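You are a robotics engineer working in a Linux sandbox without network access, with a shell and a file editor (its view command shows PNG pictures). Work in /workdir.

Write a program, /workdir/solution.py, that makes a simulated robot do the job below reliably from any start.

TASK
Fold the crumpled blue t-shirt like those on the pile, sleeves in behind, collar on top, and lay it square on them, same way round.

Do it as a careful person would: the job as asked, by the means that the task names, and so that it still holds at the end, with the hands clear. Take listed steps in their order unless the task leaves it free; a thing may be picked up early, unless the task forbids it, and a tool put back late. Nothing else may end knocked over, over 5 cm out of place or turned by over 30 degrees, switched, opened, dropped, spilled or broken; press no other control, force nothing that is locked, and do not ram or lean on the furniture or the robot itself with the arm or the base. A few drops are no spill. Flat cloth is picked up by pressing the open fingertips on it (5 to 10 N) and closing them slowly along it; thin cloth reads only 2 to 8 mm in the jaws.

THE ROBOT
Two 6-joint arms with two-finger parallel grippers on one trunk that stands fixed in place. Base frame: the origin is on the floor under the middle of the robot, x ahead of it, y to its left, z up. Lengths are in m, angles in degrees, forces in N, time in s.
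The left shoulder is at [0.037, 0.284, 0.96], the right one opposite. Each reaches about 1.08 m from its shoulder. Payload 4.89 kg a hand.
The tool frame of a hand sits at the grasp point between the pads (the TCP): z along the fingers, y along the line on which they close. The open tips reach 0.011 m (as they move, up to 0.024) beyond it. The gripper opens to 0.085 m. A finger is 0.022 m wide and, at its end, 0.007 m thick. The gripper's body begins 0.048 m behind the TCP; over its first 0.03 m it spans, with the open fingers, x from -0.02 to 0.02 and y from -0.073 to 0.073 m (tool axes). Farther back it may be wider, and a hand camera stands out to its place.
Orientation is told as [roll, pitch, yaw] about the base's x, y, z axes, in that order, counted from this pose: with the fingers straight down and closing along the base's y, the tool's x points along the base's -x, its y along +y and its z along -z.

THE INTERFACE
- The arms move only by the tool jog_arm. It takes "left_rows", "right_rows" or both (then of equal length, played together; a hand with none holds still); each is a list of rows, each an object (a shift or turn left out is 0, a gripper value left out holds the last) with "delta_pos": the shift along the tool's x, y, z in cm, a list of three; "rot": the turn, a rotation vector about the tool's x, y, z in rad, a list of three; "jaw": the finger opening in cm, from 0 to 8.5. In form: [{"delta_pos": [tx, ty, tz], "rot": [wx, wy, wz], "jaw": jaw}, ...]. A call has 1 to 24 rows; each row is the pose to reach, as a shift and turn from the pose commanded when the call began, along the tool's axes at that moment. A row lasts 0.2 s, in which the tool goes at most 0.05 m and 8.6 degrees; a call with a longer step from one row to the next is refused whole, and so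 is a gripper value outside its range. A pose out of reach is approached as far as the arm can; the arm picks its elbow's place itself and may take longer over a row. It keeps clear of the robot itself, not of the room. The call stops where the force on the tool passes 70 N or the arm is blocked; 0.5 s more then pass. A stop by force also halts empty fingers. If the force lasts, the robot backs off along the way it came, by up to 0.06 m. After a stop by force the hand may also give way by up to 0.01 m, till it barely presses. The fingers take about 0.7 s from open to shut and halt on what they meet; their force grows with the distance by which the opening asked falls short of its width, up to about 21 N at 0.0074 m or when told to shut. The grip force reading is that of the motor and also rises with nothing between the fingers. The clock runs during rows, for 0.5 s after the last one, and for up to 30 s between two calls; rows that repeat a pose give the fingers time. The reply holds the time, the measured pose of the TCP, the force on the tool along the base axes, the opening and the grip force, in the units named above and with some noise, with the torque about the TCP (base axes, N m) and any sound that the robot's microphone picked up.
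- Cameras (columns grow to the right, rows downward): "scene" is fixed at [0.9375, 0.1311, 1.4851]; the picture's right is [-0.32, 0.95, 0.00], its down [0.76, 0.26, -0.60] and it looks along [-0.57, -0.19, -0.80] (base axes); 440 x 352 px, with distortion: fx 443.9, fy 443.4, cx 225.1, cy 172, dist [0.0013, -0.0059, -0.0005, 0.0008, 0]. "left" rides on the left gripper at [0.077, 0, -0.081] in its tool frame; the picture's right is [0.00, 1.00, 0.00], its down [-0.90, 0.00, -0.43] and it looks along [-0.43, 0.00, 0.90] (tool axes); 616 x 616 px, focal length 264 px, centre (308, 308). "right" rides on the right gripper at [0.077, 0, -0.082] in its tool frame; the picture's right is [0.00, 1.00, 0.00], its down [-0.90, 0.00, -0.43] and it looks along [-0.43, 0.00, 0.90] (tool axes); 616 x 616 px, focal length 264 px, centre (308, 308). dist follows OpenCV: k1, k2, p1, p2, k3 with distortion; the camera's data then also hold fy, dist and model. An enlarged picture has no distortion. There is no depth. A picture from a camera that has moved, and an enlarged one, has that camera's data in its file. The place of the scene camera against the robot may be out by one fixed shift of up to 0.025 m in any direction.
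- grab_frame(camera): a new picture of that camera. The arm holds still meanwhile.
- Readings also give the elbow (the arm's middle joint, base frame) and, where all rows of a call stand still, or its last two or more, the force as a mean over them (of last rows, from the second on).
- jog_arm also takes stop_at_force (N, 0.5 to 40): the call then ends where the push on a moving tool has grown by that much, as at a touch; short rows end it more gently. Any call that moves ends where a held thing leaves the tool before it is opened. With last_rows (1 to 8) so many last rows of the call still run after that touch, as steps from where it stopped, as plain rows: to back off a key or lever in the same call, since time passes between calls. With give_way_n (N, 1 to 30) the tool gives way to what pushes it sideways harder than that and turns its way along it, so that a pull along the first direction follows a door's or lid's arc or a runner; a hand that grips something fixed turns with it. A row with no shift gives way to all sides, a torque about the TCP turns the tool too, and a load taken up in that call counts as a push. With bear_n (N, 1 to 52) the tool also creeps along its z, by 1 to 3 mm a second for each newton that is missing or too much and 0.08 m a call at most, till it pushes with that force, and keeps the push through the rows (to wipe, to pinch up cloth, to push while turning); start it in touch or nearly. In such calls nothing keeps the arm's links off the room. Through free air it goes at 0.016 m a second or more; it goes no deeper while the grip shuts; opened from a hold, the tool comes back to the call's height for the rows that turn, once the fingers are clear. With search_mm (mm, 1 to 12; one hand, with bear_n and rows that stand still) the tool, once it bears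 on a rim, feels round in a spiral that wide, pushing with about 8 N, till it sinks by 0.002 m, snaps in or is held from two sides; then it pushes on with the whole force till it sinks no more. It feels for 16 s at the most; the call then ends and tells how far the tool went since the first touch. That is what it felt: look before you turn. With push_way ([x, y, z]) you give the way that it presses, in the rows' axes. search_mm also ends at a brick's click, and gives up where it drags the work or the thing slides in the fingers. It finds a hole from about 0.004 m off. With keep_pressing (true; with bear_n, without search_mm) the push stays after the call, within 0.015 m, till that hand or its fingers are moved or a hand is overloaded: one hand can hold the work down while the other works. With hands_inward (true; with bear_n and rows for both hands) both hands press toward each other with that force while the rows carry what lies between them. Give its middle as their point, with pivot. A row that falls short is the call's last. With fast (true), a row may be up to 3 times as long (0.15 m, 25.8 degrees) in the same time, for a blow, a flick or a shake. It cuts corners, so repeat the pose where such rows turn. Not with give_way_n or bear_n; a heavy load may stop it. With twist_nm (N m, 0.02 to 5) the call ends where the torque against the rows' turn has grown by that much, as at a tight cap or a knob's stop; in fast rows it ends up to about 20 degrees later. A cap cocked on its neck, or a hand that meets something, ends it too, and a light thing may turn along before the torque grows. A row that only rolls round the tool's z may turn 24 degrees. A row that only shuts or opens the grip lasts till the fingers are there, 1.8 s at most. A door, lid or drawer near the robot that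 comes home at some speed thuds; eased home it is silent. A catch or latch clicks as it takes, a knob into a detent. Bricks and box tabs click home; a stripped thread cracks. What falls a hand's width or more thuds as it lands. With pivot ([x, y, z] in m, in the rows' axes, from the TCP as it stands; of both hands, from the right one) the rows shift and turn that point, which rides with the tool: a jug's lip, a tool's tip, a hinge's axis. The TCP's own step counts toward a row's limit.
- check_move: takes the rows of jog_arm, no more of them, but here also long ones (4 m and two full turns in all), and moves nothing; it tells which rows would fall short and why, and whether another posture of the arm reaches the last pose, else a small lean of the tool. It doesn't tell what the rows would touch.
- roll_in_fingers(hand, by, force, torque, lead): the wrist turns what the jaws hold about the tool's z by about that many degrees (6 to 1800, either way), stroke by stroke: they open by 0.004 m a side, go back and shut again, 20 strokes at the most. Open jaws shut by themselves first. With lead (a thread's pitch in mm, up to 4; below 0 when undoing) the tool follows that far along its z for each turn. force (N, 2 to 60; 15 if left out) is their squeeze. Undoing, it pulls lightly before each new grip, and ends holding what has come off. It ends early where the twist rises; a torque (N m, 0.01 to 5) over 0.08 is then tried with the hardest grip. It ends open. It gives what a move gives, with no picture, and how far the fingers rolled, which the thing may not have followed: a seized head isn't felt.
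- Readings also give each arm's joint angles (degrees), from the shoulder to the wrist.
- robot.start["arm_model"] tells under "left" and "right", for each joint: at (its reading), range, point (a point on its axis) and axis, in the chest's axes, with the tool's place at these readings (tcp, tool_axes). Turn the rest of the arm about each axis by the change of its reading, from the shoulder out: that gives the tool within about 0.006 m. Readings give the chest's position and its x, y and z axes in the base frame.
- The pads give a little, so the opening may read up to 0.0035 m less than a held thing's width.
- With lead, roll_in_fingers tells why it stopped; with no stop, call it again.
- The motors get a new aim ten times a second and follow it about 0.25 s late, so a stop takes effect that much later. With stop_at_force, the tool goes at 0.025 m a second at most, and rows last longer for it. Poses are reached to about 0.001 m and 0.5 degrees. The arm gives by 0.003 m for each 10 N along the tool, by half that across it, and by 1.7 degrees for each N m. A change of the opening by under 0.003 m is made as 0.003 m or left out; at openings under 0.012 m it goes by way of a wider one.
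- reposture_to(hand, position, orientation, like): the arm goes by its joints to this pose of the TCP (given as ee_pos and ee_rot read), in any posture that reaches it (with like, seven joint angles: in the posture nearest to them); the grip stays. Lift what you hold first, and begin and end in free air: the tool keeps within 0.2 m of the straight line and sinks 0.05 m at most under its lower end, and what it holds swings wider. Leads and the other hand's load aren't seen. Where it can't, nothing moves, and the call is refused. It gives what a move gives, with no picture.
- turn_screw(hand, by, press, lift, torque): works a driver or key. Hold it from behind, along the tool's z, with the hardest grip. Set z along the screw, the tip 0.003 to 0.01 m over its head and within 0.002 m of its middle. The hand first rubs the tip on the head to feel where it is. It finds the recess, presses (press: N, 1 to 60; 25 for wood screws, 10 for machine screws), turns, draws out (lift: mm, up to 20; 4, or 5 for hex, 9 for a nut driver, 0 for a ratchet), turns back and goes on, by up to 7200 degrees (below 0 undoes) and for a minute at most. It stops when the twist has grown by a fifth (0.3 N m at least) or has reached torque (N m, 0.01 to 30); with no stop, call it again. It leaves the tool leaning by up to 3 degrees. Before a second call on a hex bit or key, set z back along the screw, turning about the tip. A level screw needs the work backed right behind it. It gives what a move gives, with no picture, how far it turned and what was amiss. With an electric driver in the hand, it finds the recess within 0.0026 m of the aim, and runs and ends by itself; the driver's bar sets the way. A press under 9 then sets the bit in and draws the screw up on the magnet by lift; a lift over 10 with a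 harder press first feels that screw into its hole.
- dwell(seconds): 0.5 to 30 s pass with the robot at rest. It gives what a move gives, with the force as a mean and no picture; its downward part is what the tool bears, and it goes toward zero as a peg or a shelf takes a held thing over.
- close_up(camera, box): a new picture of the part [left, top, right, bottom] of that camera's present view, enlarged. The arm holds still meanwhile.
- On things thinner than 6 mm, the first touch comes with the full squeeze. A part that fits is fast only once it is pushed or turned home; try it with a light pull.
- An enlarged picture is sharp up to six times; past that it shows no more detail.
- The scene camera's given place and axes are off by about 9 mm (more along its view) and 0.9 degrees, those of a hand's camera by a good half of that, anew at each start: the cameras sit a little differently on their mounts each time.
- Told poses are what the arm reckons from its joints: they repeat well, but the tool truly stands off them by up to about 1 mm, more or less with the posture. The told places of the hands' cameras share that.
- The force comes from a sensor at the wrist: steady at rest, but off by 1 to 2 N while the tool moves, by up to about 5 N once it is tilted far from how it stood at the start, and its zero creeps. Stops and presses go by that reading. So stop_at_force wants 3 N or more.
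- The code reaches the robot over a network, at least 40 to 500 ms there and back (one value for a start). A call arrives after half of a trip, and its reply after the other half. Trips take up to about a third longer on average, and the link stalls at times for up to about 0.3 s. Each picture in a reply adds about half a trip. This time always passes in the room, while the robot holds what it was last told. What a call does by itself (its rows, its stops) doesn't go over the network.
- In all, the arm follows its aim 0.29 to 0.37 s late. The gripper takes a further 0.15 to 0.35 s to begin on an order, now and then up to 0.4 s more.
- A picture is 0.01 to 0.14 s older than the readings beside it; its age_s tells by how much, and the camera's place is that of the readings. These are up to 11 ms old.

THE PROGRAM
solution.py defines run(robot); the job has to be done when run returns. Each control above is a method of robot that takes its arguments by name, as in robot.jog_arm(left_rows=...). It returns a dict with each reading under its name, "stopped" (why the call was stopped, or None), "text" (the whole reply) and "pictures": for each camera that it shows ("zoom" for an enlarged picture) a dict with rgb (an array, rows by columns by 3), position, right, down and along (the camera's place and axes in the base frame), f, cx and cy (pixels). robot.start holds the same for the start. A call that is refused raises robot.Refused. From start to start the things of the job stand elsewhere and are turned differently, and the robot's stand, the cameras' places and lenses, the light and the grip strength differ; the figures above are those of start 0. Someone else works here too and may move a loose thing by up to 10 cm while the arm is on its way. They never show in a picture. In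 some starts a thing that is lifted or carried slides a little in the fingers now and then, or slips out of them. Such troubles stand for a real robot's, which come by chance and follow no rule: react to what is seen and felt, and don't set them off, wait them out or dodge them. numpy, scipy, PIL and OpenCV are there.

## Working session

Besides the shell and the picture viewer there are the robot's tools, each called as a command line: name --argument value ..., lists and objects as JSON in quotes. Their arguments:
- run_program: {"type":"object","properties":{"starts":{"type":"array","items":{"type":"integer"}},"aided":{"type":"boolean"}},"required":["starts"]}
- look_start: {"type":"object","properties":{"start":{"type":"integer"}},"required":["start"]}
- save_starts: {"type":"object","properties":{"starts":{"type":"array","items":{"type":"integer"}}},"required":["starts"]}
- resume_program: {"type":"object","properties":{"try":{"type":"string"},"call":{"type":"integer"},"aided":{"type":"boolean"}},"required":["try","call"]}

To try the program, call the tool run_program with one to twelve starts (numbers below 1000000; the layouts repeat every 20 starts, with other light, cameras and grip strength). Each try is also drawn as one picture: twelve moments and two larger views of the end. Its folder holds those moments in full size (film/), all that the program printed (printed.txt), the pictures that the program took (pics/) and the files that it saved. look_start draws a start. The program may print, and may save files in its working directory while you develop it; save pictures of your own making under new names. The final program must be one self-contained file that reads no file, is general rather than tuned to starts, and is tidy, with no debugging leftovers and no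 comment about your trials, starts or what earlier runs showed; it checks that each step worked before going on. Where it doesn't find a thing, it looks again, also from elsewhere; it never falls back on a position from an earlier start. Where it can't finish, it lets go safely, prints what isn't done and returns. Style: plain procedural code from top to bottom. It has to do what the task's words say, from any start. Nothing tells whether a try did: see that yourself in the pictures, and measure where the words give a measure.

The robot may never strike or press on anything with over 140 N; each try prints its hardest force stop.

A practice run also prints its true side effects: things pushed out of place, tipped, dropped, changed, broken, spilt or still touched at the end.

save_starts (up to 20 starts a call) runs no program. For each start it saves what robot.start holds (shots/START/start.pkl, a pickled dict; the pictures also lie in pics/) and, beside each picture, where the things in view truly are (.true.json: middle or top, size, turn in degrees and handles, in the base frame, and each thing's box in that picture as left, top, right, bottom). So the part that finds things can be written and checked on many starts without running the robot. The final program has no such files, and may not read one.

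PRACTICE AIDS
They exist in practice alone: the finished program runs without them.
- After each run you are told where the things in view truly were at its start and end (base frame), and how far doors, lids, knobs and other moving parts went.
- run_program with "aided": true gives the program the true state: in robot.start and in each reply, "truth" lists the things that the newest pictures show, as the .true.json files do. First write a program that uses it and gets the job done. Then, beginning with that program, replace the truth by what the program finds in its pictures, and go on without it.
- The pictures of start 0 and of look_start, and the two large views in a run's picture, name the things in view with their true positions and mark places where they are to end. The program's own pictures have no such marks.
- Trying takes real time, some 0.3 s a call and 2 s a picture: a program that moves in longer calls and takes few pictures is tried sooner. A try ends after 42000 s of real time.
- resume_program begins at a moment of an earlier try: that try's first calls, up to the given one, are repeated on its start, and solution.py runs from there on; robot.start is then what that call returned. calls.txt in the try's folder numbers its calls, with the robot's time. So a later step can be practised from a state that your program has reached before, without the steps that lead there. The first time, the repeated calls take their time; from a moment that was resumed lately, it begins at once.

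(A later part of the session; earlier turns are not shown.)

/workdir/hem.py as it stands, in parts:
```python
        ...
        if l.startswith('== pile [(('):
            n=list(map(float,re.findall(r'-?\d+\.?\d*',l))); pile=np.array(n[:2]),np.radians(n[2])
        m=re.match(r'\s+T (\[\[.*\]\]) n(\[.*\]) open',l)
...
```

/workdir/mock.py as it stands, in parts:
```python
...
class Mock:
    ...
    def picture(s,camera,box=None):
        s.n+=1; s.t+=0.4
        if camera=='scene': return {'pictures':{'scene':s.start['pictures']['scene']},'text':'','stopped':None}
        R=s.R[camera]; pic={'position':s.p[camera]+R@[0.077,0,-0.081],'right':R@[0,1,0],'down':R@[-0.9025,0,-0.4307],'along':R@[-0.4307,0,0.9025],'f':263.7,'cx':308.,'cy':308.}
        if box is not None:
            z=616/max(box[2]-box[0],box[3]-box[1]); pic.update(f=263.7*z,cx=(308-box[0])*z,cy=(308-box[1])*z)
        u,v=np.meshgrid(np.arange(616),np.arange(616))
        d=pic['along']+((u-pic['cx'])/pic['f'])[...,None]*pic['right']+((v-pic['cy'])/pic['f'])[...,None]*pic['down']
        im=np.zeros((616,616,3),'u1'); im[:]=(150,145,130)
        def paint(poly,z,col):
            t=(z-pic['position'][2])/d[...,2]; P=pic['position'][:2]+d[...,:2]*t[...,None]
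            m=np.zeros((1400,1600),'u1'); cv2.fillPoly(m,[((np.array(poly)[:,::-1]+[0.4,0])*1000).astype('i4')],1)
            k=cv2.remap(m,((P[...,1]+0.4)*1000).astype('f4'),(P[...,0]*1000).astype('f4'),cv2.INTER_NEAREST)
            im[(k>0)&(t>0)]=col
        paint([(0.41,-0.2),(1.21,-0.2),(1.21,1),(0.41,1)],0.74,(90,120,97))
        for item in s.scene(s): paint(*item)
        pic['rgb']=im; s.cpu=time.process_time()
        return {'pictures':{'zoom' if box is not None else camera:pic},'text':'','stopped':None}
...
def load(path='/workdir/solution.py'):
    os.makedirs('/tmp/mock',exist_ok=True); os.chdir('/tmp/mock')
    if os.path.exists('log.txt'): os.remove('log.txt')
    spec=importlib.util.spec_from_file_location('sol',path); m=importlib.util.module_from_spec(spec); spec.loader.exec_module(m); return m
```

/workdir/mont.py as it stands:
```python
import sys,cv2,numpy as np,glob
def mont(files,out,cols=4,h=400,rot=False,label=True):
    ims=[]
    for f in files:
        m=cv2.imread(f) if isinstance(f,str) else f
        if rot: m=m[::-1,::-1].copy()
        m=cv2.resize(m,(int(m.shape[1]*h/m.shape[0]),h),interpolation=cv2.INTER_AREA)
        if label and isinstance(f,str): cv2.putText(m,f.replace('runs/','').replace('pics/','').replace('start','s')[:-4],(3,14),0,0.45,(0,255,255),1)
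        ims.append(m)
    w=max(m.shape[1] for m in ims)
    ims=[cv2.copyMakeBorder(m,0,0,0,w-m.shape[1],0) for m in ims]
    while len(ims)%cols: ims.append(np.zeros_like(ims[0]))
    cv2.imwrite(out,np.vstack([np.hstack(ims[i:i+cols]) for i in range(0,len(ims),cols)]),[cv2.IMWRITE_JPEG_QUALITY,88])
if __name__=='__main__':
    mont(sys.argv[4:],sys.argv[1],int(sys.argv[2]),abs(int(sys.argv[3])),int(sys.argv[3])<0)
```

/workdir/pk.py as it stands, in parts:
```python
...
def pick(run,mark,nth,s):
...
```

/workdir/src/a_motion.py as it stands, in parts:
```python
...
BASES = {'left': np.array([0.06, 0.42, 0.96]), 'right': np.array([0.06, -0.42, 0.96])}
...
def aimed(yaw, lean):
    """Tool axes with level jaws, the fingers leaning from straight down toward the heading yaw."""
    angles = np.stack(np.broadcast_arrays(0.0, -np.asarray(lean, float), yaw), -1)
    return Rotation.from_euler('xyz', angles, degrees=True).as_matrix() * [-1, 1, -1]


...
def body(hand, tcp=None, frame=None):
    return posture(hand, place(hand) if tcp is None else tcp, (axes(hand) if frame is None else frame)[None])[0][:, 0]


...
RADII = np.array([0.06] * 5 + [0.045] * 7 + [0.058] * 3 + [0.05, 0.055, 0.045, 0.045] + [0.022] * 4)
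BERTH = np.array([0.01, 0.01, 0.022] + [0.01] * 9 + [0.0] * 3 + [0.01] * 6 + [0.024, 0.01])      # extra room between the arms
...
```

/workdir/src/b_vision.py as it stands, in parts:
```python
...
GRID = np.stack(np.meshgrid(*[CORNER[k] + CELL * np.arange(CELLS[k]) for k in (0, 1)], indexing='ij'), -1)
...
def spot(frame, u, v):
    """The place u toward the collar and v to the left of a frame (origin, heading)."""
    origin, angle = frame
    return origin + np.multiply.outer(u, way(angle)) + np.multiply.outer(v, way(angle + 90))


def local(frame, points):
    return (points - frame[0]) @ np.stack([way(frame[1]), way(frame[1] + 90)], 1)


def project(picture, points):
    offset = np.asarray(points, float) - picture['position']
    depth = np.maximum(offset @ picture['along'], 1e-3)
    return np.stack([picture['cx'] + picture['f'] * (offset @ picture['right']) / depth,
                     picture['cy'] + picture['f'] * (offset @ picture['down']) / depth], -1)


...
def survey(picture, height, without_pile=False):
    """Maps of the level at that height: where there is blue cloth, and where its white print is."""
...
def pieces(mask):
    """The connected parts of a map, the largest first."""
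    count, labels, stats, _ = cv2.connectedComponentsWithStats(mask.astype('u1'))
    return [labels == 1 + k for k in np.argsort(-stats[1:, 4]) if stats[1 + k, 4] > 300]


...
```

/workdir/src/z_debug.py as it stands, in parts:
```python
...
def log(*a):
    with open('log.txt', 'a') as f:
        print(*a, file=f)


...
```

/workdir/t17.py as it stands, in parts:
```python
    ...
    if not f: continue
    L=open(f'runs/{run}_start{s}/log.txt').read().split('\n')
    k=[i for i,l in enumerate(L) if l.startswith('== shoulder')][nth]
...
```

View /workdir/v/a.jpg

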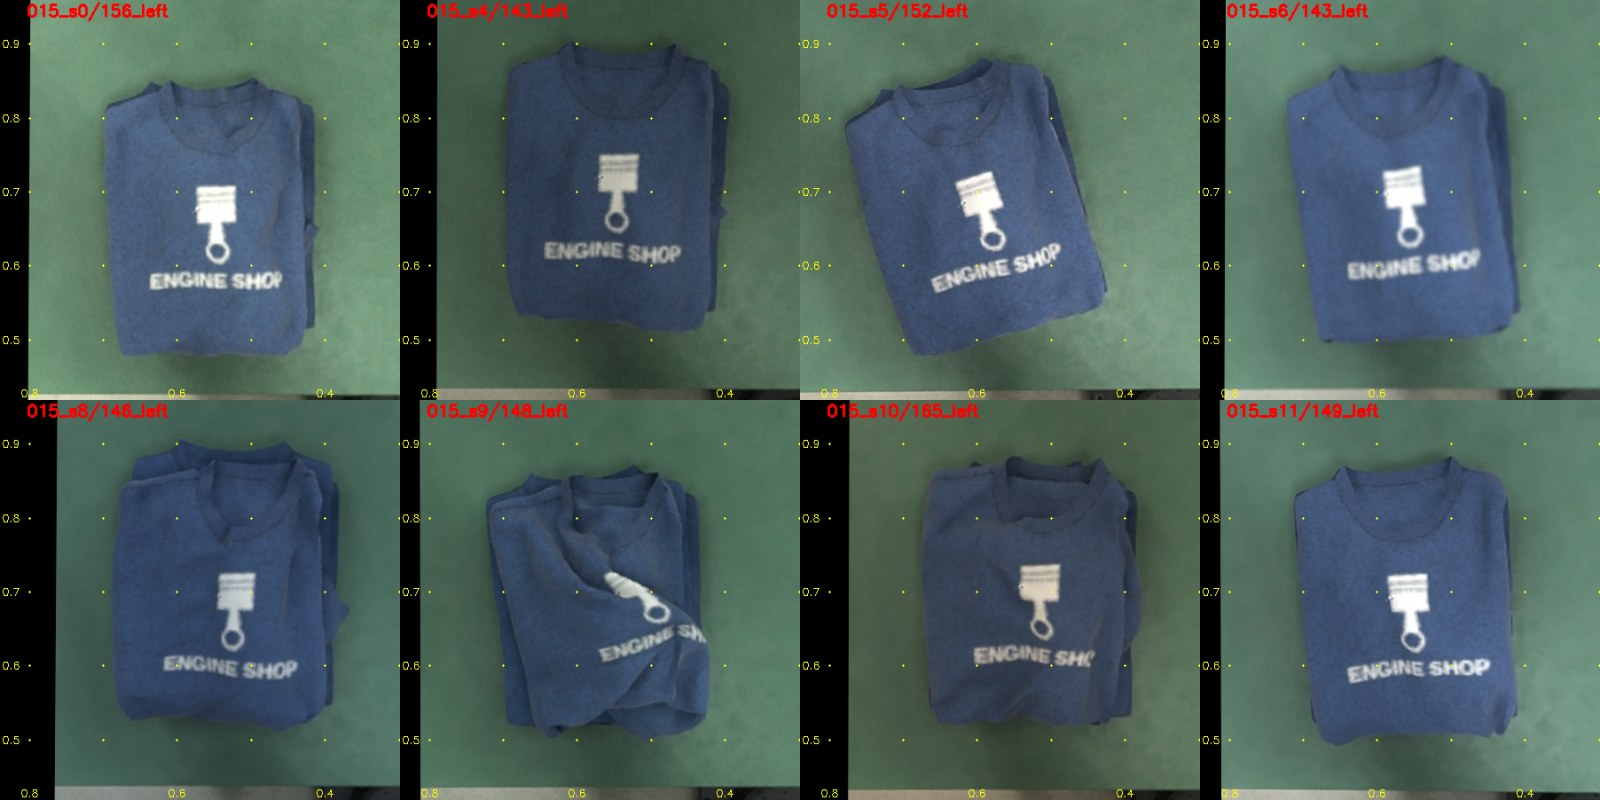

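```bash
cd /workdir && for s in 9 10 2 11; do echo s$s; tac runs/015_start$s/log.txt | sed '/== front/q' | tac | grep -v picture | sed -E 's/ r:\[.*//; s/ w=[0-9]+//' | cut -c1-170 | head -16; done; ls runs/015_start9/film; python3 mont.py v/a.jpg 2 600 runs/015_start9/film/$(ls runs/015_start9/film | tail -1) runs/015_start2/film/$(ls runs/015_start2/film | tail -1)
```

```text
s9
== front [-0.116 -0.023] -5.6 {'width': (0.174), 'height': (0.129), 'skew': (0.014)}
== push 0 0.098 0.6 [2. 0.] 0.029
#110 t=315.1 l:[0.3869, 0.3397, 0.8204] a(2,0) F[-0.3, -0.4, 0.7] w85.1 g0.0
     T [[0.619, 0.377, 0.781], [0.566, 0.283, 0.781], [0.572, 0.291, 0.796], [0.64, 0.322, 0.791]] n[0.761, 0.315, 0.781] open 0.27
#111 t=319.3 l:[0.4863, 0.343, 0.83] a(2,-0) F[0.4, -0.5, -0.1] w85.1 g0.0
     T [[0.722, 0.382, 0.781], [0.671, 0.286, 0.781], [0.677, 0.295, 0.796], [0.744, 0.327, 0.791]] n[0.866, 0.322, 0.781] open 0.27
== push 1 0.214 1.3 [273. -40.] 0.015
#112 t=322.5 l:[0.71, 0.1829, 0.8205] a(-87,-40) F[-0.6, -0.5, 1.1] w85.1 g0.1
     T [[0.722, 0.382, 0.781], [0.671, 0.286, 0.781], [0.677, 0.294, 0.795], [0.745, 0.327, 0.791]] n[0.866, 0.322, 0.781] open 0.25
#113 t=328.4 l:[0.6986, 0.397, 0.8284] a(-86,-40) F[-0.8, -0.4, 0.2] w85.1 g0.0
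     T [[0.711, 0.608, 0.781], [0.661, 0.511, 0.781], [0.668, 0.519, 0.795], [0.734, 0.553, 0.791]] n[0.857, 0.55, 0.781] open 0.24
#114 t=330.9 l:[0.6851, 0.4924, 1.249] a(-90,0) F[0.2, -0.8, -0.1] w85.1 g0.1
     T [[0.711, 0.608, 0.781], [0.661, 0.511, 0.781], [0.668, 0.519, 0.795], [0.734, 0.553, 0.791]] n[0.857, 0.55, 0.781] open 0.24
== stack [0.683 0.572] 4.6 [0.285 0.371]
s10
== front [-0.096 -0.016] -1.7 {'width': (0.168), 'height': (0.126), 'skew': (-0.0)}
== push 0 0.102 -1.3 [3. 0.] 0.029
#124 t=327.0 l:[0.3849, 0.331, 0.8207] a(3,-0) F[-0.3, 1.1, -0.2] w85.3 g0.0
     T [[0.669, 0.398, 0.792], [0.593, 0.18, 0.752], [0.633, 0.221, 0.795], [0.629, 0.347, 0.782]] n[0.771, 0.309, 0.781] open 0.28
#125 t=330.9 l:[0.4892, 0.3408, 0.8295] a(2,0) F[0.3, 1.0, -0.6] w85.3 g0.0
     T [[0.775, 0.404, 0.792], [0.697, 0.187, 0.749], [0.738, 0.227, 0.796], [0.734, 0.353, 0.782]] n[0.876, 0.315, 0.781] open 0.28
== push 1 0.192 -2.3 [271. -40.] 0.015
#126 t=334.4 l:[0.6986, 0.1666, 0.8196] a(-89,-40) F[0.5, 2.9, 0.2] w85.3 g0.1
     T [[0.775, 0.404, 0.792], [0.697, 0.187, 0.749], [0.738, 0.227, 0.794], [0.734, 0.353, 0.782]] n[0.876, 0.315, 0.781] open 0.28
#127 t=340.4 l:[0.6921, 0.3579, 0.8294] a(-91,-40) F[0.4, 2.3, 0.2] w85.3 g0.1
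     T [[0.78, 0.595, 0.792], [0.694, 0.374, 0.756], [0.735, 0.421, 0.794], [0.737, 0.547, 0.782]] n[0.877, 0.502, 0.781] open 0.28
#128 t=342.8 l:[0.6995, 0.4529, 1.2496] a(-90,-0) F[-0.2, 0.9, -0.6] w85.3 g0.0
     T [[0.78, 0.595, 0.792], [0.694, 0.374, 0.756], [0.735, 0.421, 0.794], [0.737, 0.547, 0.782]] n[0.877, 0.502, 0.781] open 0.28
== stack [0.703 0.529] -0.0 [0.294 0.362]
s2
== front [-0.1   -0.017] -4.0 {'width': (0.17), 'height': (0.129), 'skew': (0.01)}
== push 0 0.11 -1.5 [3. 0.] 0.029
#104 t=275.9 l:[0.39, 0.3303, 0.8201] a(3,0) F[0.6, 0.5, 0.3] w84.8 g0.0
     T [[0.725, 0.449, 0.781], [0.583, 0.22, 0.791], [0.603, 0.279, 0.784], [0.623, 0.333, 0.78]] n[0.758, 0.31, 0.79] open 0.28
#105 t=280.2 l:[0.4987, 0.3392, 0.8293] a(1,0) F[0.2, 0.7, -0.4] w84.8 g0.1
     T [[0.841, 0.451, 0.781], [0.694, 0.225, 0.791], [0.715, 0.284, 0.784], [0.736, 0.338, 0.78]] n[0.871, 0.312, 0.79] open 0.28
== push 1 0.251 -3.2 [272. -40.] 0.015
#106 t=284.0 l:[0.7086, 0.165, 0.8206] a(-89,-40) F[-1.9, 2.9, 0.7] w84.8 g0.1
     T [[0.841, 0.451, 0.781], [0.694, 0.225, 0.791], [0.715, 0.284, 0.784], [0.736, 0.338, 0.78]] n[0.871, 0.312, 0.79] open 0.28
#107 t=287.5 l:[0.7047, 0.305, 0.7649] a(-90,-40) F[-1.3, -4.3, 11.8] w87.6 g7.2
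     T [[0.837, 0.575, 0.781], [0.69, 0.35, 0.791], [0.711, 0.408, 0.784], [0.732, 0.462, 0.78]] n[0.867, 0.436, 0.79] open 0.28
#108 t=290.9 l:[0.7008, 0.4193, 0.8232] a(-92,-40) F[-1.7, 4.0, 1.0] w84.8 g0.0
     T [[0.844, 0.702, 0.781], [0.691, 0.48, 0.791], [0.714, 0.538, 0.784], [0.736, 0.592, 0.78]] n[0.871, 0.563, 0.79] open 0.28
  !! stopped: stopped in row 13 (left hand): the held thing left the tool; the commanded pose is now the measured one
Traceback (most recent call last):
  File "solution.py", line 800, in run
s11
== front [-0.099 -0.013] -1.6 {'width': (0.186), 'height': (0.126), 'skew': (0.006)}
== push 0 0.108 0.5 [3. 0.] 0.029
#111 t=279.7 l:[0.3855, 0.3269, 0.8207] a(3,-0) F[-0.1, 0.0, 0.0] w85.3 g0.0
     T [[0.726, 0.412, 0.784], [0.691, 0.306, 0.782], [0.642, 0.378, 0.792], [0.609, 0.323, 0.783]] n[0.771, 0.335, 0.781] open 0.28
#112 t=283.8 l:[0.4957, 0.3332, 0.8302] a(3,0) F[-0.3, 0.1, 0.0] w85.3 g0.2
     T [[0.831, 0.423, 0.784], [0.798, 0.316, 0.782], [0.748, 0.387, 0.792], [0.716, 0.332, 0.783]] n[0.878, 0.347, 0.781] open 0.29
== push 1 0.223 1.1 [273. -40.] 0.015
#113 t=287.4 l:[0.7194, 0.1736, 0.8211] a(-87,-40) F[0.8, 1.2, -0.3] w85.3 g0.1
     T [[0.831, 0.423, 0.784], [0.798, 0.316, 0.782], [0.748, 0.387, 0.792], [0.716, 0.332, 0.783]] n[0.878, 0.347, 0.781] open 0.29
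#114 t=292.9 l:[0.7077, 0.3956, 0.8288] a(-86,-40) F[0.7, 0.6, -0.5] w85.3 g0.1
     T [[0.817, 0.645, 0.784], [0.786, 0.538, 0.782], [0.735, 0.608, 0.792], [0.704, 0.551, 0.783]] n[0.865, 0.57, 0.781] open 0.28
#115 t=296.0 l:[0.6918, 0.4906, 1.2508] a(-90,-0) F[-0.4, -0.2, -0.2] w85.3 g0.1
     T [[0.817, 0.645, 0.784], [0.786, 0.538, 0.782], [0.735, 0.608, 0.792], [0.704, 0.551, 0.783]] n[0.865, 0.57, 0.781] open 0.28
== stack [0.69  0.562] 4.0 [0.291 0.379]
00_0s.png
01_17s.png
02_39s.png
03_58s.png
04_79s.png
05_106s.png
06_128s.png
07_159s.png
08_194s.png
09_236s.png
10_286s.png
11_332s.png
```

View /workdir/runs/015_start2/film.png

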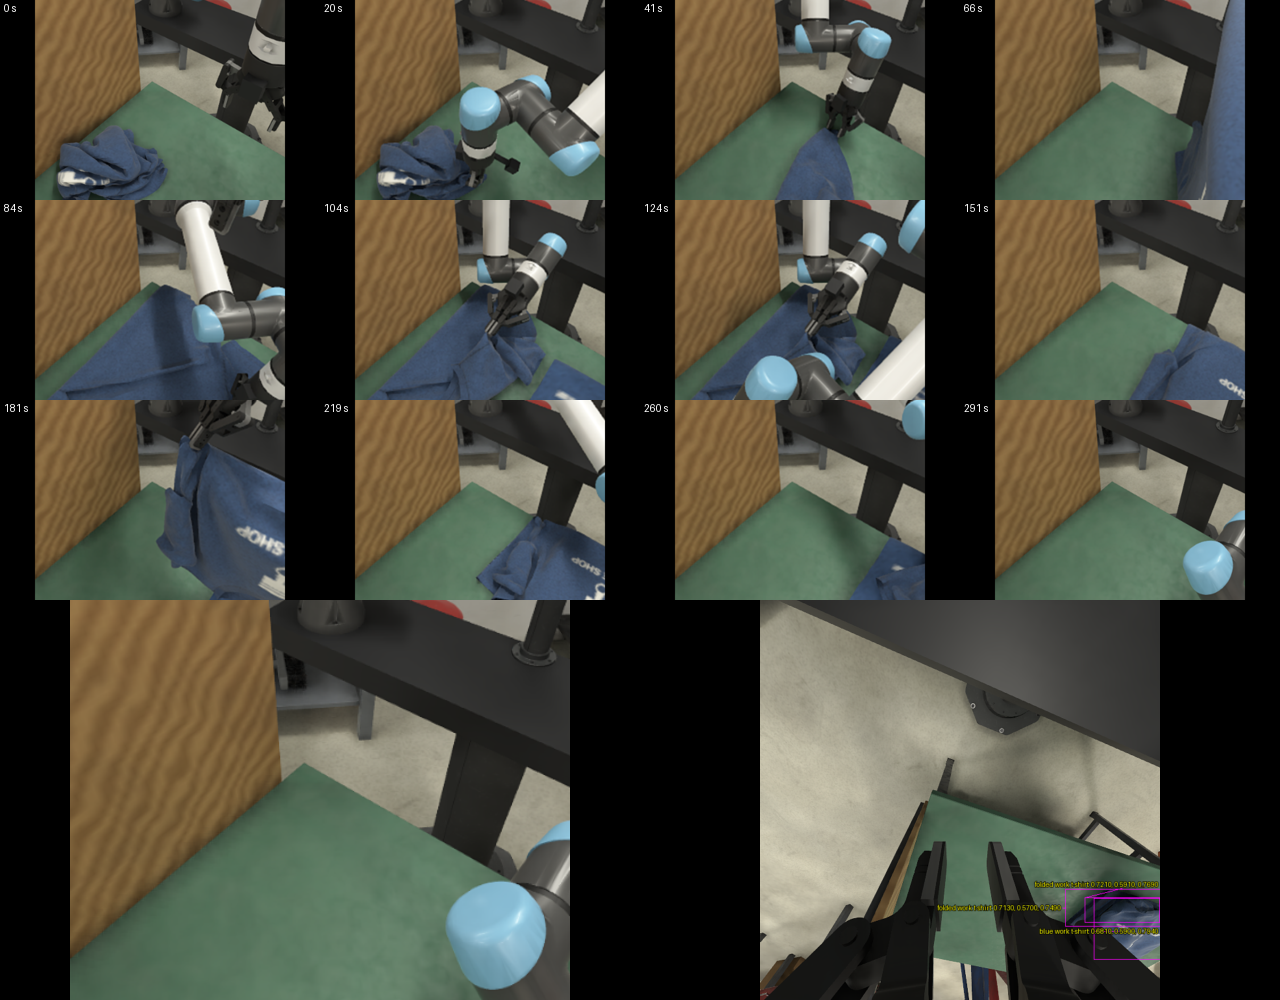

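```bash
cd /workdir && cat > t18.py <<'EOF'
import mock, numpy as np, re, glob, sys
m=mock.load()
def gaps(pl,al,pr,ar):
    L=m.body('left',np.array(pl),m.aimed(*al)); R=m.body('right',np.array(pr),m.aimed(*ar))
    d=np.linalg.norm(L[:,None]-R[None],axis=-1)-m.RADII[:,None]-m.RADII[None]
    e=d-m.BERTH[:,None]-m.BERTH[None]
    k=np.unravel_index(e.argmin(),e.shape); return round(e.min(),3),round(d[k],3),tuple(map(int,k))
if __name__=='__main__':
  rows=[]
  for f in sorted(glob.glob('/workdir/runs/01[2345]_start*/log.txt')):
    L=open(f).read().split('\n')
    for i,l in enumerate(L):
        k=re.match(r'#(\d+) .* l:(\[.*?\]) a(\(.*?\)) .* r:(\[.*?\]) a(\(.*?\))',l)
        if k:
            g=gaps(*[eval(k[j]) for j in (2,3,4,5)])
            bad=any('would meet' in x for x in L[i+1:i+3] if x.startswith('  !!'))
            if g[0]<0.03 or bad: rows.append((g,bad,f[14:25],k[1],k[2],k[3],k[4],k[5]))
  seen=set()
  for r in sorted(rows):
    key=(r[2],r[0][2],r[1])
    if key not in seen: seen.add(key); print(*r)
EOF
python3 -W ignore t18.py | cut -c1-170 | head -50
```

```text
(np.float64(0.01), np.float64(0.03), (15, 16)) False 015_start9/ 101 [0.6788, 0.2304, 0.8231] (-0,0) [0.445, 0.2212, 0.8206] (-0,0)
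(np.float64(0.014), np.float64(0.034), (15, 16)) False 015_start8/ 90 [0.6851, 0.221, 0.827] (0,-0) [0.4478, 0.2134, 0.8267] (-0,-0)
(np.float64(0.015), np.float64(0.035), (0, 15)) False 015_start8/ 86 [0.6803, 0.4753, 0.8882] (-0,10) [0.4191, 0.4586, 0.8841] (20,30)
(np.float64(0.016), np.float64(0.036), (0, 15)) False 015_start9/ 90 [0.6778, 0.4834, 0.887] (-0,10) [0.4184, 0.4679, 0.8834] (20,30)
(np.float64(0.017), np.float64(0.037), (0, 15)) False 015_start0/ 94 [0.6759, 0.4716, 0.8877] (0,10) [0.415, 0.4562, 0.8864] (30,20)
(np.float64(0.017), np.float64(0.037), (15, 16)) False 014_start11 100 [0.7206, 0.2102, 0.7678] (-0,1) [0.4751, 0.2223, 0.7671] (0,0)
(np.float64(0.018), np.float64(0.038), (0, 15)) False 015_start6/ 85 [0.6898, 0.4794, 0.8881] (0,10) [0.424, 0.46, 0.886] (30,20)
(np.float64(0.018), np.float64(0.038), (15, 16)) False 014_start8/ 102 [0.7184, 0.2153, 0.7822] (-0,1) [0.4718, 0.2223, 0.7784] (-0,0)
(np.float64(0.019), np.float64(0.039), (0, 15)) False 015_start5/ 89 [0.6785, 0.4706, 0.8882] (-0,10) [0.4185, 0.4508, 0.8854] (30,20)
(np.float64(0.02), np.float64(0.04), (0, 15)) False 015_start10 100 [0.6825, 0.4696, 0.8884] (0,10) [0.4213, 0.4506, 0.8858] (30,20)
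(np.float64(0.02), np.float64(0.04), (0, 15)) False 015_start4/ 87 [0.6845, 0.4691, 0.8879] (0,10) [0.4224, 0.4496, 0.8854] (30,20)
(np.float64(0.02), np.float64(0.04), (15, 16)) False 014_start2/ 74 [0.7152, 0.1631, 0.7686] (0,1) [0.4693, 0.1602, 0.7676] (-0,0)
(np.float64(0.02), np.float64(0.04), (15, 16)) False 014_start5/ 88 [0.711, 0.1557, 0.7684] (-0,1) [0.4646, 0.157, 0.7675] (0,0)
(np.float64(0.021), np.float64(0.041), (0, 15)) False 015_start11 91 [0.6818, 0.4736, 0.8869] (0,10) [0.424, 0.4545, 0.8864] (30,20)
(np.float64(0.021), np.float64(0.041), (0, 15)) False 015_start2/ 86 [0.682, 0.467, 0.8878] (0,10) [0.4231, 0.4469, 0.886] (30,20)
(np.float64(0.022), np.float64(0.042), (0, 15)) False 013_start6/ 86 [0.6589, 0.5576, 0.8958] (150,0) [0.3907, 0.5192, 0.8898] (60,30)
(np.float64(0.022), np.float64(0.054), (2, 16)) False 012_start7/ 59 [0.9466, -0.0262, 0.7658] (-60,50) [0.6214, 0.0431, 0.8399] (0,60)
(np.float64(0.023), np.float64(0.043), (0, 16)) False 013_start5/ 101 [0.6769, 0.5531, 0.8944] (150,0) [0.4173, 0.5164, 0.8877] (50,40)
(np.float64(0.023), np.float64(0.043), (15, 16)) False 015_start11 100 [0.6924, 0.2292, 0.8093] (-0,1) [0.4461, 0.2186, 0.8066] (-0,1)
(np.float64(0.023), np.float64(0.043), (15, 16)) False 015_start2/ 90 [0.6944, 0.2173, 0.8264] (0,-0) [0.4488, 0.2042, 0.8271] (-0,0)
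(np.float64(0.024), np.float64(0.044), (0, 15)) False 013_start2/ 89 [0.6629, 0.5461, 0.8946] (150,-0) [0.3946, 0.5116, 0.8898] (59,30)
(np.float64(0.024), np.float64(0.044), (15, 16)) False 015_start0/ 98 [0.6832, 0.2169, 0.8269] (0,-0) [0.4359, 0.211, 0.8269] (-0,-0)
(np.float64(0.024), np.float64(0.044), (15, 16)) False 015_start5/ 93 [0.6896, 0.2276, 0.8266] (0,-0) [0.4425, 0.2145, 0.8262] (0,-0)
(np.float64(0.025), np.float64(0.045), (0, 15)) False 013_start7/ 91 [0.6663, 0.5571, 0.895] (150,0) [0.4007, 0.5118, 0.8895] (60,30)
(np.float64(0.025), np.float64(0.045), (0, 16)) False 013_start3/ 94 [0.6761, 0.555, 0.8947] (150,0) [0.4199, 0.517, 0.8872] (50,40)
(np.float64(0.025), np.float64(0.057), (2, 16)) False 012_start4/ 44 [0.9585, -0.0389, 0.7632] (110,-60) [0.6318, 0.0254, 0.8397] (0,60)
(np.float64(0.027), np.float64(0.047), (0, 15)) False 013_start9/ 80 [0.6743, 0.4718, 0.8042] (170,-0) [0.4305, 0.4383, 0.8288] (20,20)
(np.float64(0.027), np.float64(0.047), (0, 15)) False 015_start7/ 72 [0.7034, 0.4021, 0.8047] (-0,-0) [0.4293, 0.3903, 0.8274] (10,10)
(np.float64(0.027), np.float64(0.047), (15, 16)) False 015_start10 109 [0.6993, 0.2255, 0.8081] (-0,1) [0.4463, 0.2073, 0.8061] (-0,-0)
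(np.float64(0.028), np.float64(0.048), (0, 15)) False 015_start1/ 79 [0.6946, 0.464, 0.8054] (-0,10) [0.4314, 0.4482, 0.8287] (20,20)
(np.float64(0.028), np.float64(0.048), (15, 16)) False 015_start4/ 97 [0.7007, 0.2269, 0.8085] (0,1) [0.4464, 0.2103, 0.8072] (0,0)
(np.float64(0.029), np.float64(0.049), (0, 15)) False 013_start8/ 72 [0.6811, 0.4291, 0.8078] (170,10) [0.4378, 0.4163, 0.8283] (10,10)
(np.float64(0.055), np.float64(0.075), (0, 16)) True 015_start7/ 81 [0.6997, 0.4662, 0.8173] (-0,10) [0.4152, 0.4531, 0.8118] (14,36)
(np.float64(0.078), np.float64(0.098), (0, 16)) True 015_start1/ 94 [0.6975, 0.4794, 0.8505] (0,10) [0.4245, 0.4664, 0.8157] (10,40)
(np.float64(0.145), np.float64(0.179), (21, 16)) True 012_start7/ 71 [0.7579, 0.5772, 0.9301] (40,-0) [0.778, 0.1523, 0.8812] (-40,70)
```

```bash
cd /workdir && cat > t19.py <<'EOF'
import mock, numpy as np, re, glob, sys
m=mock.load()
def sh(hand,p,a):
    B=m.body(hand,np.array(p),m.aimed(*a)); b0,b1=B[0],B[1]; d=(b1-b0)/0.23
    return B,np.array([b0-0.55*d,b0-0.3*d,m.BASES[hand]])
rows=[]
for f in sorted(glob.glob('/workdir/runs/01[2345]_start*/log.txt')):
    L=open(f).read().split('\n')
    for i,l in enumerate(L):
        k=re.match(r'#(\d+) .* l:(\[.*?\]) a(\(.*?\)) .* r:(\[.*?\]) a(\(.*?\))',l)
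        if k:
            pl,al,pr,ar=[eval(k[j]) for j in (2,3,4,5)]
            R,_=sh('right',pr,ar); _,S=sh('left',pl,al)
            d=np.linalg.norm(S[:,None]-R[None],axis=-1)-m.RADII
            bad=any('would meet' in x for x in L[i+1:i+3] if x.startswith('  !!'))
            if d.min()<0.14 or bad: rows.append((round(d.min(),3),d.min(1).round(3).tolist(),d.argmin(1).tolist(),bad,f[14:25],k[1],pr,ar))
for r in sorted(rows)[:22]: print(*r)
EOF
python3 -W ignore t19.py | cut -c1-170; sed -n 1,200p kin.py | grep -n "caps" 
```

```text
0.074 [0.097, 0.074, 0.15] [15, 15, 15] False 015_start7/ 82 [0.4148, 0.4531, 0.8133] (14, 36)
0.075 [0.097, 0.075, 0.15] [15, 15, 15] True 015_start7/ 81 [0.4152, 0.4531, 0.8118] (14, 36)
0.078 [0.143, 0.078, 0.19] [15, 15, 15] False 015_start9/ 90 [0.4184, 0.4679, 0.8834] (20, 30)
0.078 [0.143, 0.078, 0.193] [15, 15, 15] False 015_start8/ 86 [0.4191, 0.4586, 0.8841] (20, 30)
0.079 [0.097, 0.079, 0.15] [15, 15, 15] True 015_start7/ 83 [0.4148, 0.4533, 0.8151] (14, 36)
0.083 [0.098, 0.083, 0.138] [15, 15, 15] False 015_start1/ 92 [0.4246, 0.4667, 0.8121] (10, 40)
0.083 [0.098, 0.083, 0.138] [15, 15, 15] False 015_start1/ 93 [0.4243, 0.4666, 0.8135] (10, 40)
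0.083 [0.126, 0.083, 0.196] [15, 15, 15] False 013_start5/ 101 [0.4173, 0.5164, 0.8877] (50, 40)
0.085 [0.128, 0.085, 0.198] [15, 15, 15] False 013_start3/ 94 [0.4199, 0.517, 0.8872] (50, 40)
0.086 [0.148, 0.086, 0.211] [15, 15, 15] False 013_start6/ 86 [0.3907, 0.5192, 0.8898] (60, 30)
0.087 [0.098, 0.087, 0.138] [15, 15, 15] True 015_start1/ 94 [0.4245, 0.4664, 0.8157] (10, 40)
0.088 [0.151, 0.088, 0.215] [15, 15, 15] False 013_start2/ 89 [0.3946, 0.5116, 0.8898] (59, 30)
0.091 [0.126, 0.091, 0.176] [15, 15, 15] False 015_start9/ 88 [0.4247, 0.4701, 0.8107] (20, 30)
0.091 [0.126, 0.091, 0.176] [15, 15, 15] False 015_start9/ 89 [0.4247, 0.4701, 0.8107] (20, 30)
0.091 [0.126, 0.091, 0.18] [15, 15, 15] False 015_start8/ 84 [0.4263, 0.4611, 0.8116] (20, 30)
0.091 [0.127, 0.091, 0.18] [15, 15, 15] False 015_start8/ 85 [0.4264, 0.461, 0.8115] (20, 30)
0.093 [0.132, 0.093, 0.207] [15, 15, 15] False 013_start9/ 92 [0.4059, 0.5254, 0.886] (60, 40)
0.093 [0.155, 0.093, 0.221] [15, 15, 15] False 013_start7/ 91 [0.4007, 0.5118, 0.8895] (60, 30)
0.1 [0.132, 0.1, 0.198] [15, 15, 15] False 013_start6/ 84 [0.3943, 0.5249, 0.8167] (60, 30)
0.1 [0.162, 0.1, 0.214] [15, 15, 15] False 015_start0/ 79 [0.4189, 0.4404, 0.8286] (20, 20)
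0.101 [0.133, 0.101, 0.198] [15, 15, 15] False 013_start6/ 85 [0.3951, 0.5256, 0.8173] (60, 30)
0.102 [0.144, 0.102, 0.219] [15, 15, 15] False 013_start0/ 110 [0.4182, 0.5203, 0.8889] (60, 40)
26:    caps=[(B+0.138*n,E+0.131*n,0.06),(E-0.03*n,E+0.17*n,0.06),(E,W1,0.045),(W1-0.015*n,W1+0.06*n,0.058),(W1+0.127*n,W+0.02*e,0.05),(W-0.03*a,p-0.09*a,0.045),
28:    return dict(ok=2<j[3]<164 and -66<j5<273,L=L,j=j,caps=caps,sing=m)
29:def boxdist(caps,lo,hi):
31:    for a,b,r in caps:
36:def panel(k): return boxdist(k['caps'],np.array([0.455,-0.25,0]),np.array([1.23,-0.2,1.30]))
37:def table(k): return boxdist(k['caps'][:-1],np.array([0.41,-0.2,0.70]),np.array([1.21,1.0,0.74]))
40:    for a,b,r in k1['caps']:
41:        for c,d,q in k2['caps']:
```

```bash
cd /workdir && nproc; for f in runs/0*_start*/log.txt; do if grep -q "left the tool" $f; then echo "$f: $(grep -B3 -m1 'left the tool' $f | grep -v '^     T' | sed -E 's/ w=[0-9]+//' | tail -2 | cut -c1-190 | tr '\n' ' ')"; fi; done; ls runs | sed 's/_.*//' | uniq -c | tr '\n' ' '; grep -v '^     T' runs/015_start3/log.txt | grep -B12 -m1 'left the tool' | cut -c1-200
```

```text
2
runs/007_start1/log.txt: #17 t=35.3 l:[0.8001, 0.3201, 1.0197] a(-60,30) F[0.9, -0.2, 0.1] w3.6 g5.6 r:[0.5591, 0.1006, 1.1001] a(10,50) F[1.0, -2.2, -0.8] w0.0 g25.2    !! stopped in row 6 (right hand) the held thing left the tool; the commanded pose is now the measured one 
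runs/007_start11/log.txt: #10 t=19.5 l:[0.6984, 0.0327, 1.0471] a(-10,20) F[-1.0, -0.9, -1.8] w0.0 g20.6 r:[0.2804, -0.2001, 1.1008] a(20,-0) F[0.0, 0.9, 0.0] w85.3 g0.1    !! stopped in row 6 (left hand) the held thing left the tool; the commanded pose is now the measured one 
runs/008_start3/log.txt: #30 t=69.0 l:[0.8466, 0.258, 1.0784] a(-20,30) F[-0.8, -1.0, -0.9] w0.0 g0.0 r:[0.3688, 0.0489, 1.1044] a(50,40) F[-2.2, 1.4, -2.1] w3.1 g29.6    !! stopped in row 6 (left hand) the held thing left the tool; the commanded pose is now the measured one 
runs/008_start6/log.txt: #77 t=165.2 l:[0.6167, 0.4383, 0.839] a(-70,0) F[-0.8, 0.5, -0.3] w0.0 g30.9 r:[0.5871, 0.0967, 0.8066] a(-20,20) F[-0.5, 0.1, -1.5] w2.3 g41.4    !! stopped in row 2 (left hand) the held thing left the tool; the commanded pose is now the measured one 
runs/009_start3/log.txt: #9 t=14.8 l:[0.6893, 0.5706, 0.8217] a(-0,0) F[-0.1, 0.6, -0.2] w0.0 g24.0 r:[0.2801, -0.1991, 1.1006] a(20,-0) F[-0.4, -0.1, 0.1] w85.0 g0.1    !! stopped: stopped in row 1 (left hand): the held thing left the tool; the commanded pose is now the measured one 
runs/010_start0/log.txt: #21 t=53.2 l:[0.5225, 0.1765, 1.5468] a(-70,48) F[0.2, 0.8, 0.1] w0.0 g17.0 r:[0.2993, -0.2189, 1.1188] a(20,-0) F[0.2, 0.4, -0.7] w85.1 g0.1    !! stopped: stopped in row 13 (left hand): the held thing left the tool; the commanded pose is now the measured one 
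runs/011_start0/log.txt: #31 t=82.4 l:[0.9784, -0.0896, 0.8506] a(-30,50) F[0.5, -0.5, 0.2] w0.8 g0.1 r:[0.3261, -0.1395, 0.9294] a(50,20) F[0.4, 1.0, -0.2] w5.9 g13.4    !! stopped: stopped in row 13 (left hand): the held thing left the tool; the commanded pose is now the measured one 
runs/011_start1/log.txt: #18 t=43.0 l:[0.5183, 0.1802, 1.559] a(-70,50) F[0.7, -0.7, -0.6] w0.0 g24.5 r:[0.3004, -0.2199, 1.1201] a(20,-0) F[0.3, 0.2, -0.4] w85.3 g0.1    !! stopped: stopped in row 13 (left hand): the held thing left the tool; the commanded pose is now the measured one 
runs/011_start10/log.txt: #48 t=121.6 l:[0.5393, 0.3564, 0.8245] a(-90,-0) F[0.0, 0.5, -0.4] w0.0 g16.5 r:[0.2407, -0.0414, 0.7802] a(60,-0) F[-0.8, -1.0, 0.5] w1.4 g20.3    !! stopped: stopped in row 5 (left hand): the held thing left the tool; the commanded pose is now the measured one 
runs/011_start9/log.txt: #72 t=197.2 l:[0.6286, 0.4943, 0.8323] a(-180,10) F[0.2, -0.7, -0.3] w0.0 g22.7 r:[0.4609, 0.4215, 0.8376] a(100,20) F[-0.7, -0.4, -0.8] w2.6 g8.6    !! stopped: stopped in row 2 (left hand): the held thing left the tool; the commanded pose is now the measured one 
runs/013_start8/log.txt: #81 t=203.1 l:[0.6824, 0.4188, 1.0019] a(170,10) F[0.6, -0.5, 0.4] w3.1 g27.4 r:[0.4481, 0.3993, 1.0008] a(60,36) F[0.0, 1.1, -0.4] w0.0 g20.6    !! stopped: stopped in row 10 (right hand): the held thing left the tool; the commanded pose is now the measured one 
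runs/014_start7/log.txt: #86 t=197.7 l:[0.7672, 0.2552, 0.7639] a(0,-0) F[-0.2, -0.2, 1.4] w5.3 g0.0 r:[0.44, 0.2533, 0.7852] a(-0,0) F[-0.1, 0.0, -0.7] w2.5 g30.1    !! stopped: stopped in row 5 (left hand): the held thing left the tool; the commanded pose is now the measured one 
runs/015_start2/log.txt: #108 t=290.9 l:[0.7008, 0.4193, 0.8232] a(-92,-40) F[-1.7, 4.0, 1.0] w84.8 g0.0 r:[0.2914, -0.1602, 1.0812] a(20,-0) F[-0.5, -0.6, -0.3] w24.7 g0.1    !! stopped: stopped in row 13 (left hand): the held thing left the tool; the commanded pose is now the measured one 
runs/015_start3/log.txt: #50 t=121.2 l:[0.8822, 0.0632, 1.1059] a(40,40) F[-1.1, -1.7, -0.2] w0.0 g18.2 r:[0.5724, 0.0788, 1.1114] a(20,100) F[-5.4, 2.8, -5.8] w2.0 g29.7    !! stopped: stopped in row 9 (left hand): the held thing left the tool; the commanded pose is now the measured one 
      1 002       1 003       4 004       1 005       6 006      12 007      12 008       4 009      12 010      12 011      12 012      12 013      12 014      12 015 #43 t=107.0 w=1979 l:[0.6085, 0.2639, 1.2198] a(-90,-0) F[-0.3, 0.2, 0.7] w84.6 g0.2 r:[0.6182, 0.0419, 0.8866] a(0,70) F[-3.0, 3.3, -3.0] w2.0 g29.9 
== picture 44
== pile [(([0.595, 0.336]), (3.1), (0.003))]
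#45 t=110.3 w=2051 l:[0.9435, 0.0365, 0.7784] a(-40,30) F[-1.2, -0.8, -0.3] w30.4 g0.1 r:[0.6184, 0.0416, 0.8866] a(-0,70) F[-2.5, 3.8, -3.4] w2.0 g29.8 
#46 t=111.9 w=2085 l:[0.9436, 0.0373, 0.7703] a(-40,30) F[-0.5, -0.6, 0.8] w30.4 g0.5 r:[0.6187, 0.0417, 0.8861] a(0,70) F[-2.7, 3.6, -3.5] w2.0 g29.6 
== pinch left [0.952 0.03 ] ((-40.0), (30.0)) z 0.0044
#47 t=115.5 w=2156 l:[0.9439, 0.0378, 0.7705] a(-40,30) F[-0.1, -0.8, 3.0] w5.9 g0.1 r:[0.6186, 0.0417, 0.8862] a(0,70) F[-2.8, 3.7, -3.5] w2.0 g29.6 
#48 t=116.9 w=2185 l:[0.9439, 0.0377, 0.7704] a(-40,30) F[-1.3, -0.9, 3.0] w1.6 g29.1 r:[0.6186, 0.0417, 0.8862] a(0,70) F[-2.9, 3.3, -3.5] w2.0 g29.9 
== grip ('left', 0.0016, 29.1, 3.0)
#49 t=118.0 w=2210 l:[0.9437, 0.0376, 0.7878] a(-40,30) F[-0.7, -0.7, -1.0] w1.6 g28.8 r:[0.6187, 0.0417, 0.8861] a(0,70) F[-2.9, 3.4, -3.2] w2.0 g29.5 
== held ('left', 0.0016, 28.8)
#50 t=121.2 w=2282 l:[0.8822, 0.0632, 1.1059] a(40,40) F[-1.1, -1.7, -0.2] w0.0 g18.2 r:[0.5724, 0.0788, 1.1114] a(20,100) F[-5.4, 2.8, -5.8] w2.0 g29.7 
  !! stopped: stopped in row 9 (left hand): the held thing left the tool; the commanded pose is now the measured one
```

View /workdir/runs/015_start3/film.png

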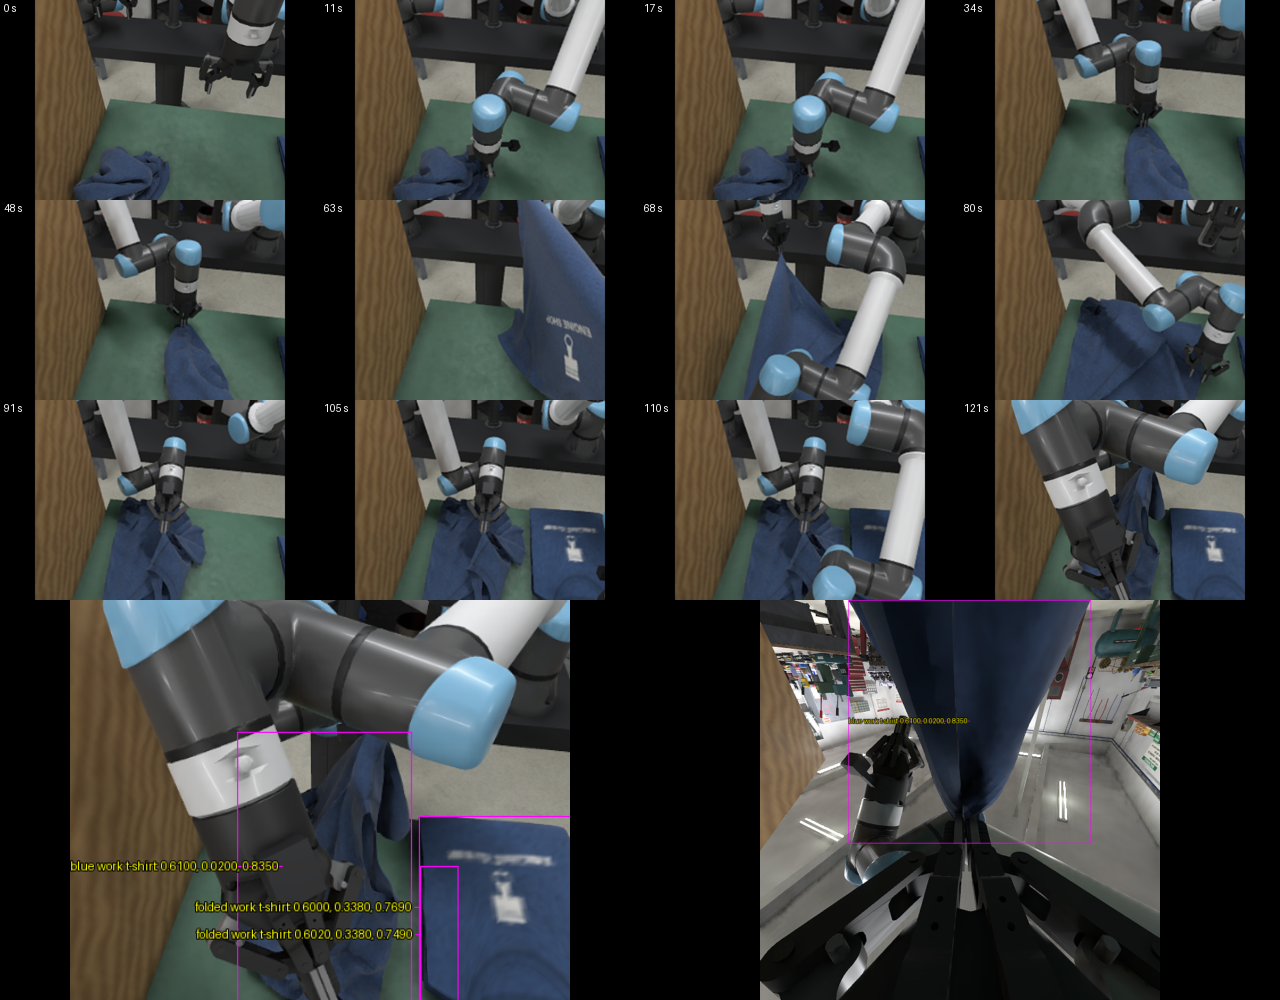

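```bash
cd /workdir && cat plan.py | head -30; cat > meas.py <<'EOF'
"""python3 meas.py run nth starts : outline of the stack in the pile's frame, with an overlay picture v/a.jpg"""
import sys,re,json,numpy as np,cv2,os,mont,pk
run,nth=sys.argv[1],int(sys.argv[2]); files=[(s,pk.pick(run,'front',nth,s)) for s in sys.argv[3:]]
import mock; m=mock.load(); os.chdir('/workdir')
def load(f):
    j=json.load(open(f[:-4]+'.json')); p={k:np.array(j[k]) for k in ('position','right','down','along')}
    p.update(f=j['f'],cx=j['cx'],cy=j['cy'],rgb=cv2.imread(f)[...,::-1].copy()); return p
ims=[]
for s,f in files:
    if not f: continue
    pile=None;k=-1
    for l in open(f'runs/{run}_start{s}/log.txt'):
        if l.startswith('== pile [(('):
            n=list(map(float,re.findall(r'-?\d+\.?\d*',l))); pile=np.array(n[:2]),n[2]
    p=load(f); cloth,white=m.survey(p,m.PILE_TOP+0.005); uv=m.local(pile,m.GRID[m.pieces(cloth)[0]])
    out=[]
    for ax,sg in ((1,1),(1,-1),(0,-1),(0,1)):
        b=np.arange(-0.13,0.131,0.004) if ax else np.arange(-0.11,0.111,0.004)
        e=np.array([(sg*uv[np.abs(uv[:,1-ax]-c)<0.003,ax]).max() for c in b])
        out.append('%3d/%3d'%(1000*np.median(e),1000*(sg*uv[:,ax]).max()))
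    print('s%-3s left,right,near,far (median/max mm):'%s,*out)
    U,V=np.meshgrid(np.arange(0.23,-0.23,-0.001),np.arange(0.2,-0.2,-0.001),indexing='ij')
    px=m.project(p,np.dstack([m.spot(pile,U,V),np.full(U.shape,0.787)])).astype('f4')
    im=cv2.remap(p['rgb'][...,::-1].copy(),px[...,0],px[...,1],cv2.INTER_CUBIC); im=np.clip(im*(135/np.median(im[150:300,100:300,0])),0,255).astype('u1')
    for u in (0.186,-0.186):
        for v in (0.143,-0.143): cv2.drawMarker(im,(int(200-1000*v),int(230-1000*u)),(0,255,255),cv2.MARKER_CROSS,21,1)
    for u in (0.21,-0.21): cv2.drawMarker(im,(200,int(230-1000*u)),(0,255,255),cv2.MARKER_CROSS,11,1)
    cv2.putText(im,f'{run} s{s}',(3,14),0,0.5,(0,255,255),1); ims.append(im)
mont.mont(ims,'v/a.jpg',min(5,len(ims)) if len(ims)>8 else 4,460)
EOF
python3 -W ignore meas.py 015 3 0 2 4 5 6 8 9 10 11; python3 -W ignore meas.py 015 2 0 2 4 5 6 8 9 10 11;  python3 -W ignore meas.py 015 3 0 2 4 5 6 8 9 10 11 >/dev/null
```

```text
"""python3 plan.py out cols height z files... : plan views (robot's view: +x up, +y left)"""
import sys, util, cv2, numpy as np, mont
def view(f,z=0.745,x0=0.33,x1=1.17,y0=-0.24,y1=0.56,s=0.0015):
    im=util.rect(util.loadpic(f),z,x0,x1,y0,y1,s)[::-1,::-1,::-1].copy()
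    for x in np.arange(0.3,1.3,0.1):
        for y in np.arange(-0.2,1.0,0.1):
            cv2.circle(im,(int((y1-y)/s),int((x1-x)/s)),1,(0,255,255),-1)
        cv2.putText(im,'%.1f'%x,(2,int((x1-x)/s)+4),0,0.4,(0,255,255),1)
    for y in np.arange(-0.2,1.0,0.2): cv2.putText(im,'%.1f'%y,(int((y1-y)/s)-10,im.shape[0]-4),0,0.4,(0,255,255),1)
    cv2.putText(im,f.replace('runs/','').replace('pics/','').replace('start','s')[:-4],(30,18),0,0.6,(0,0,255),2)
    return im
if __name__=='__main__':
    mont.mont([view(f,float(sys.argv[4])) for f in sys.argv[5:]],sys.argv[1],int(sys.argv[2]),int(sys.argv[3]))
s0   left,right,near,far (median/max mm): 133/136 130/145 199/217 161/172
s2   left,right,near,far (median/max mm): 139/142 138/142 186/197 164/176
s4   left,right,near,far (median/max mm): 143/145 136/152 188/199 177/188
s5   left,right,near,far (median/max mm): 140/143 139/143 186/190 166/178
s6   left,right,near,far (median/max mm): 138/140 135/139 186/195 177/192
s8   left,right,near,far (median/max mm): 155/157 139/157 190/204 181/193
s9   left,right,near,far (median/max mm): 138/143 131/133 192/201 164/175
s10  left,right,near,far (median/max mm): 137/141 140/153 180/188 166/176
s11  left,right,near,far (median/max mm): 137/138 142/149 187/198 172/183
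s0   left,right,near,far (median/max mm): 141/143 239/272 193/198 163/175
s2   left,right,near,far (median/max mm): 153/156 227/244 179/186 164/177
s4   left,right,near,far (median/max mm): 151/155 239/257 181/186 179/190
s5   left,right,near,far (median/max mm): 155/158 256/300 181/187 166/178
s6   left,right,near,far (median/max mm): 145/146 273/311 179/184 180/193
s8   left,right,near,far (median/max mm): 159/164 243/270 173/197 180/193
s9   left,right,near,far (median/max mm): 149/151 234/255 180/190 167/173
s10  left,right,near,far (median/max mm): 149/151 211/250 176/186 173/180
s11  left,right,near,far (median/max mm): 151/152 219/255 182/189 175/184
```

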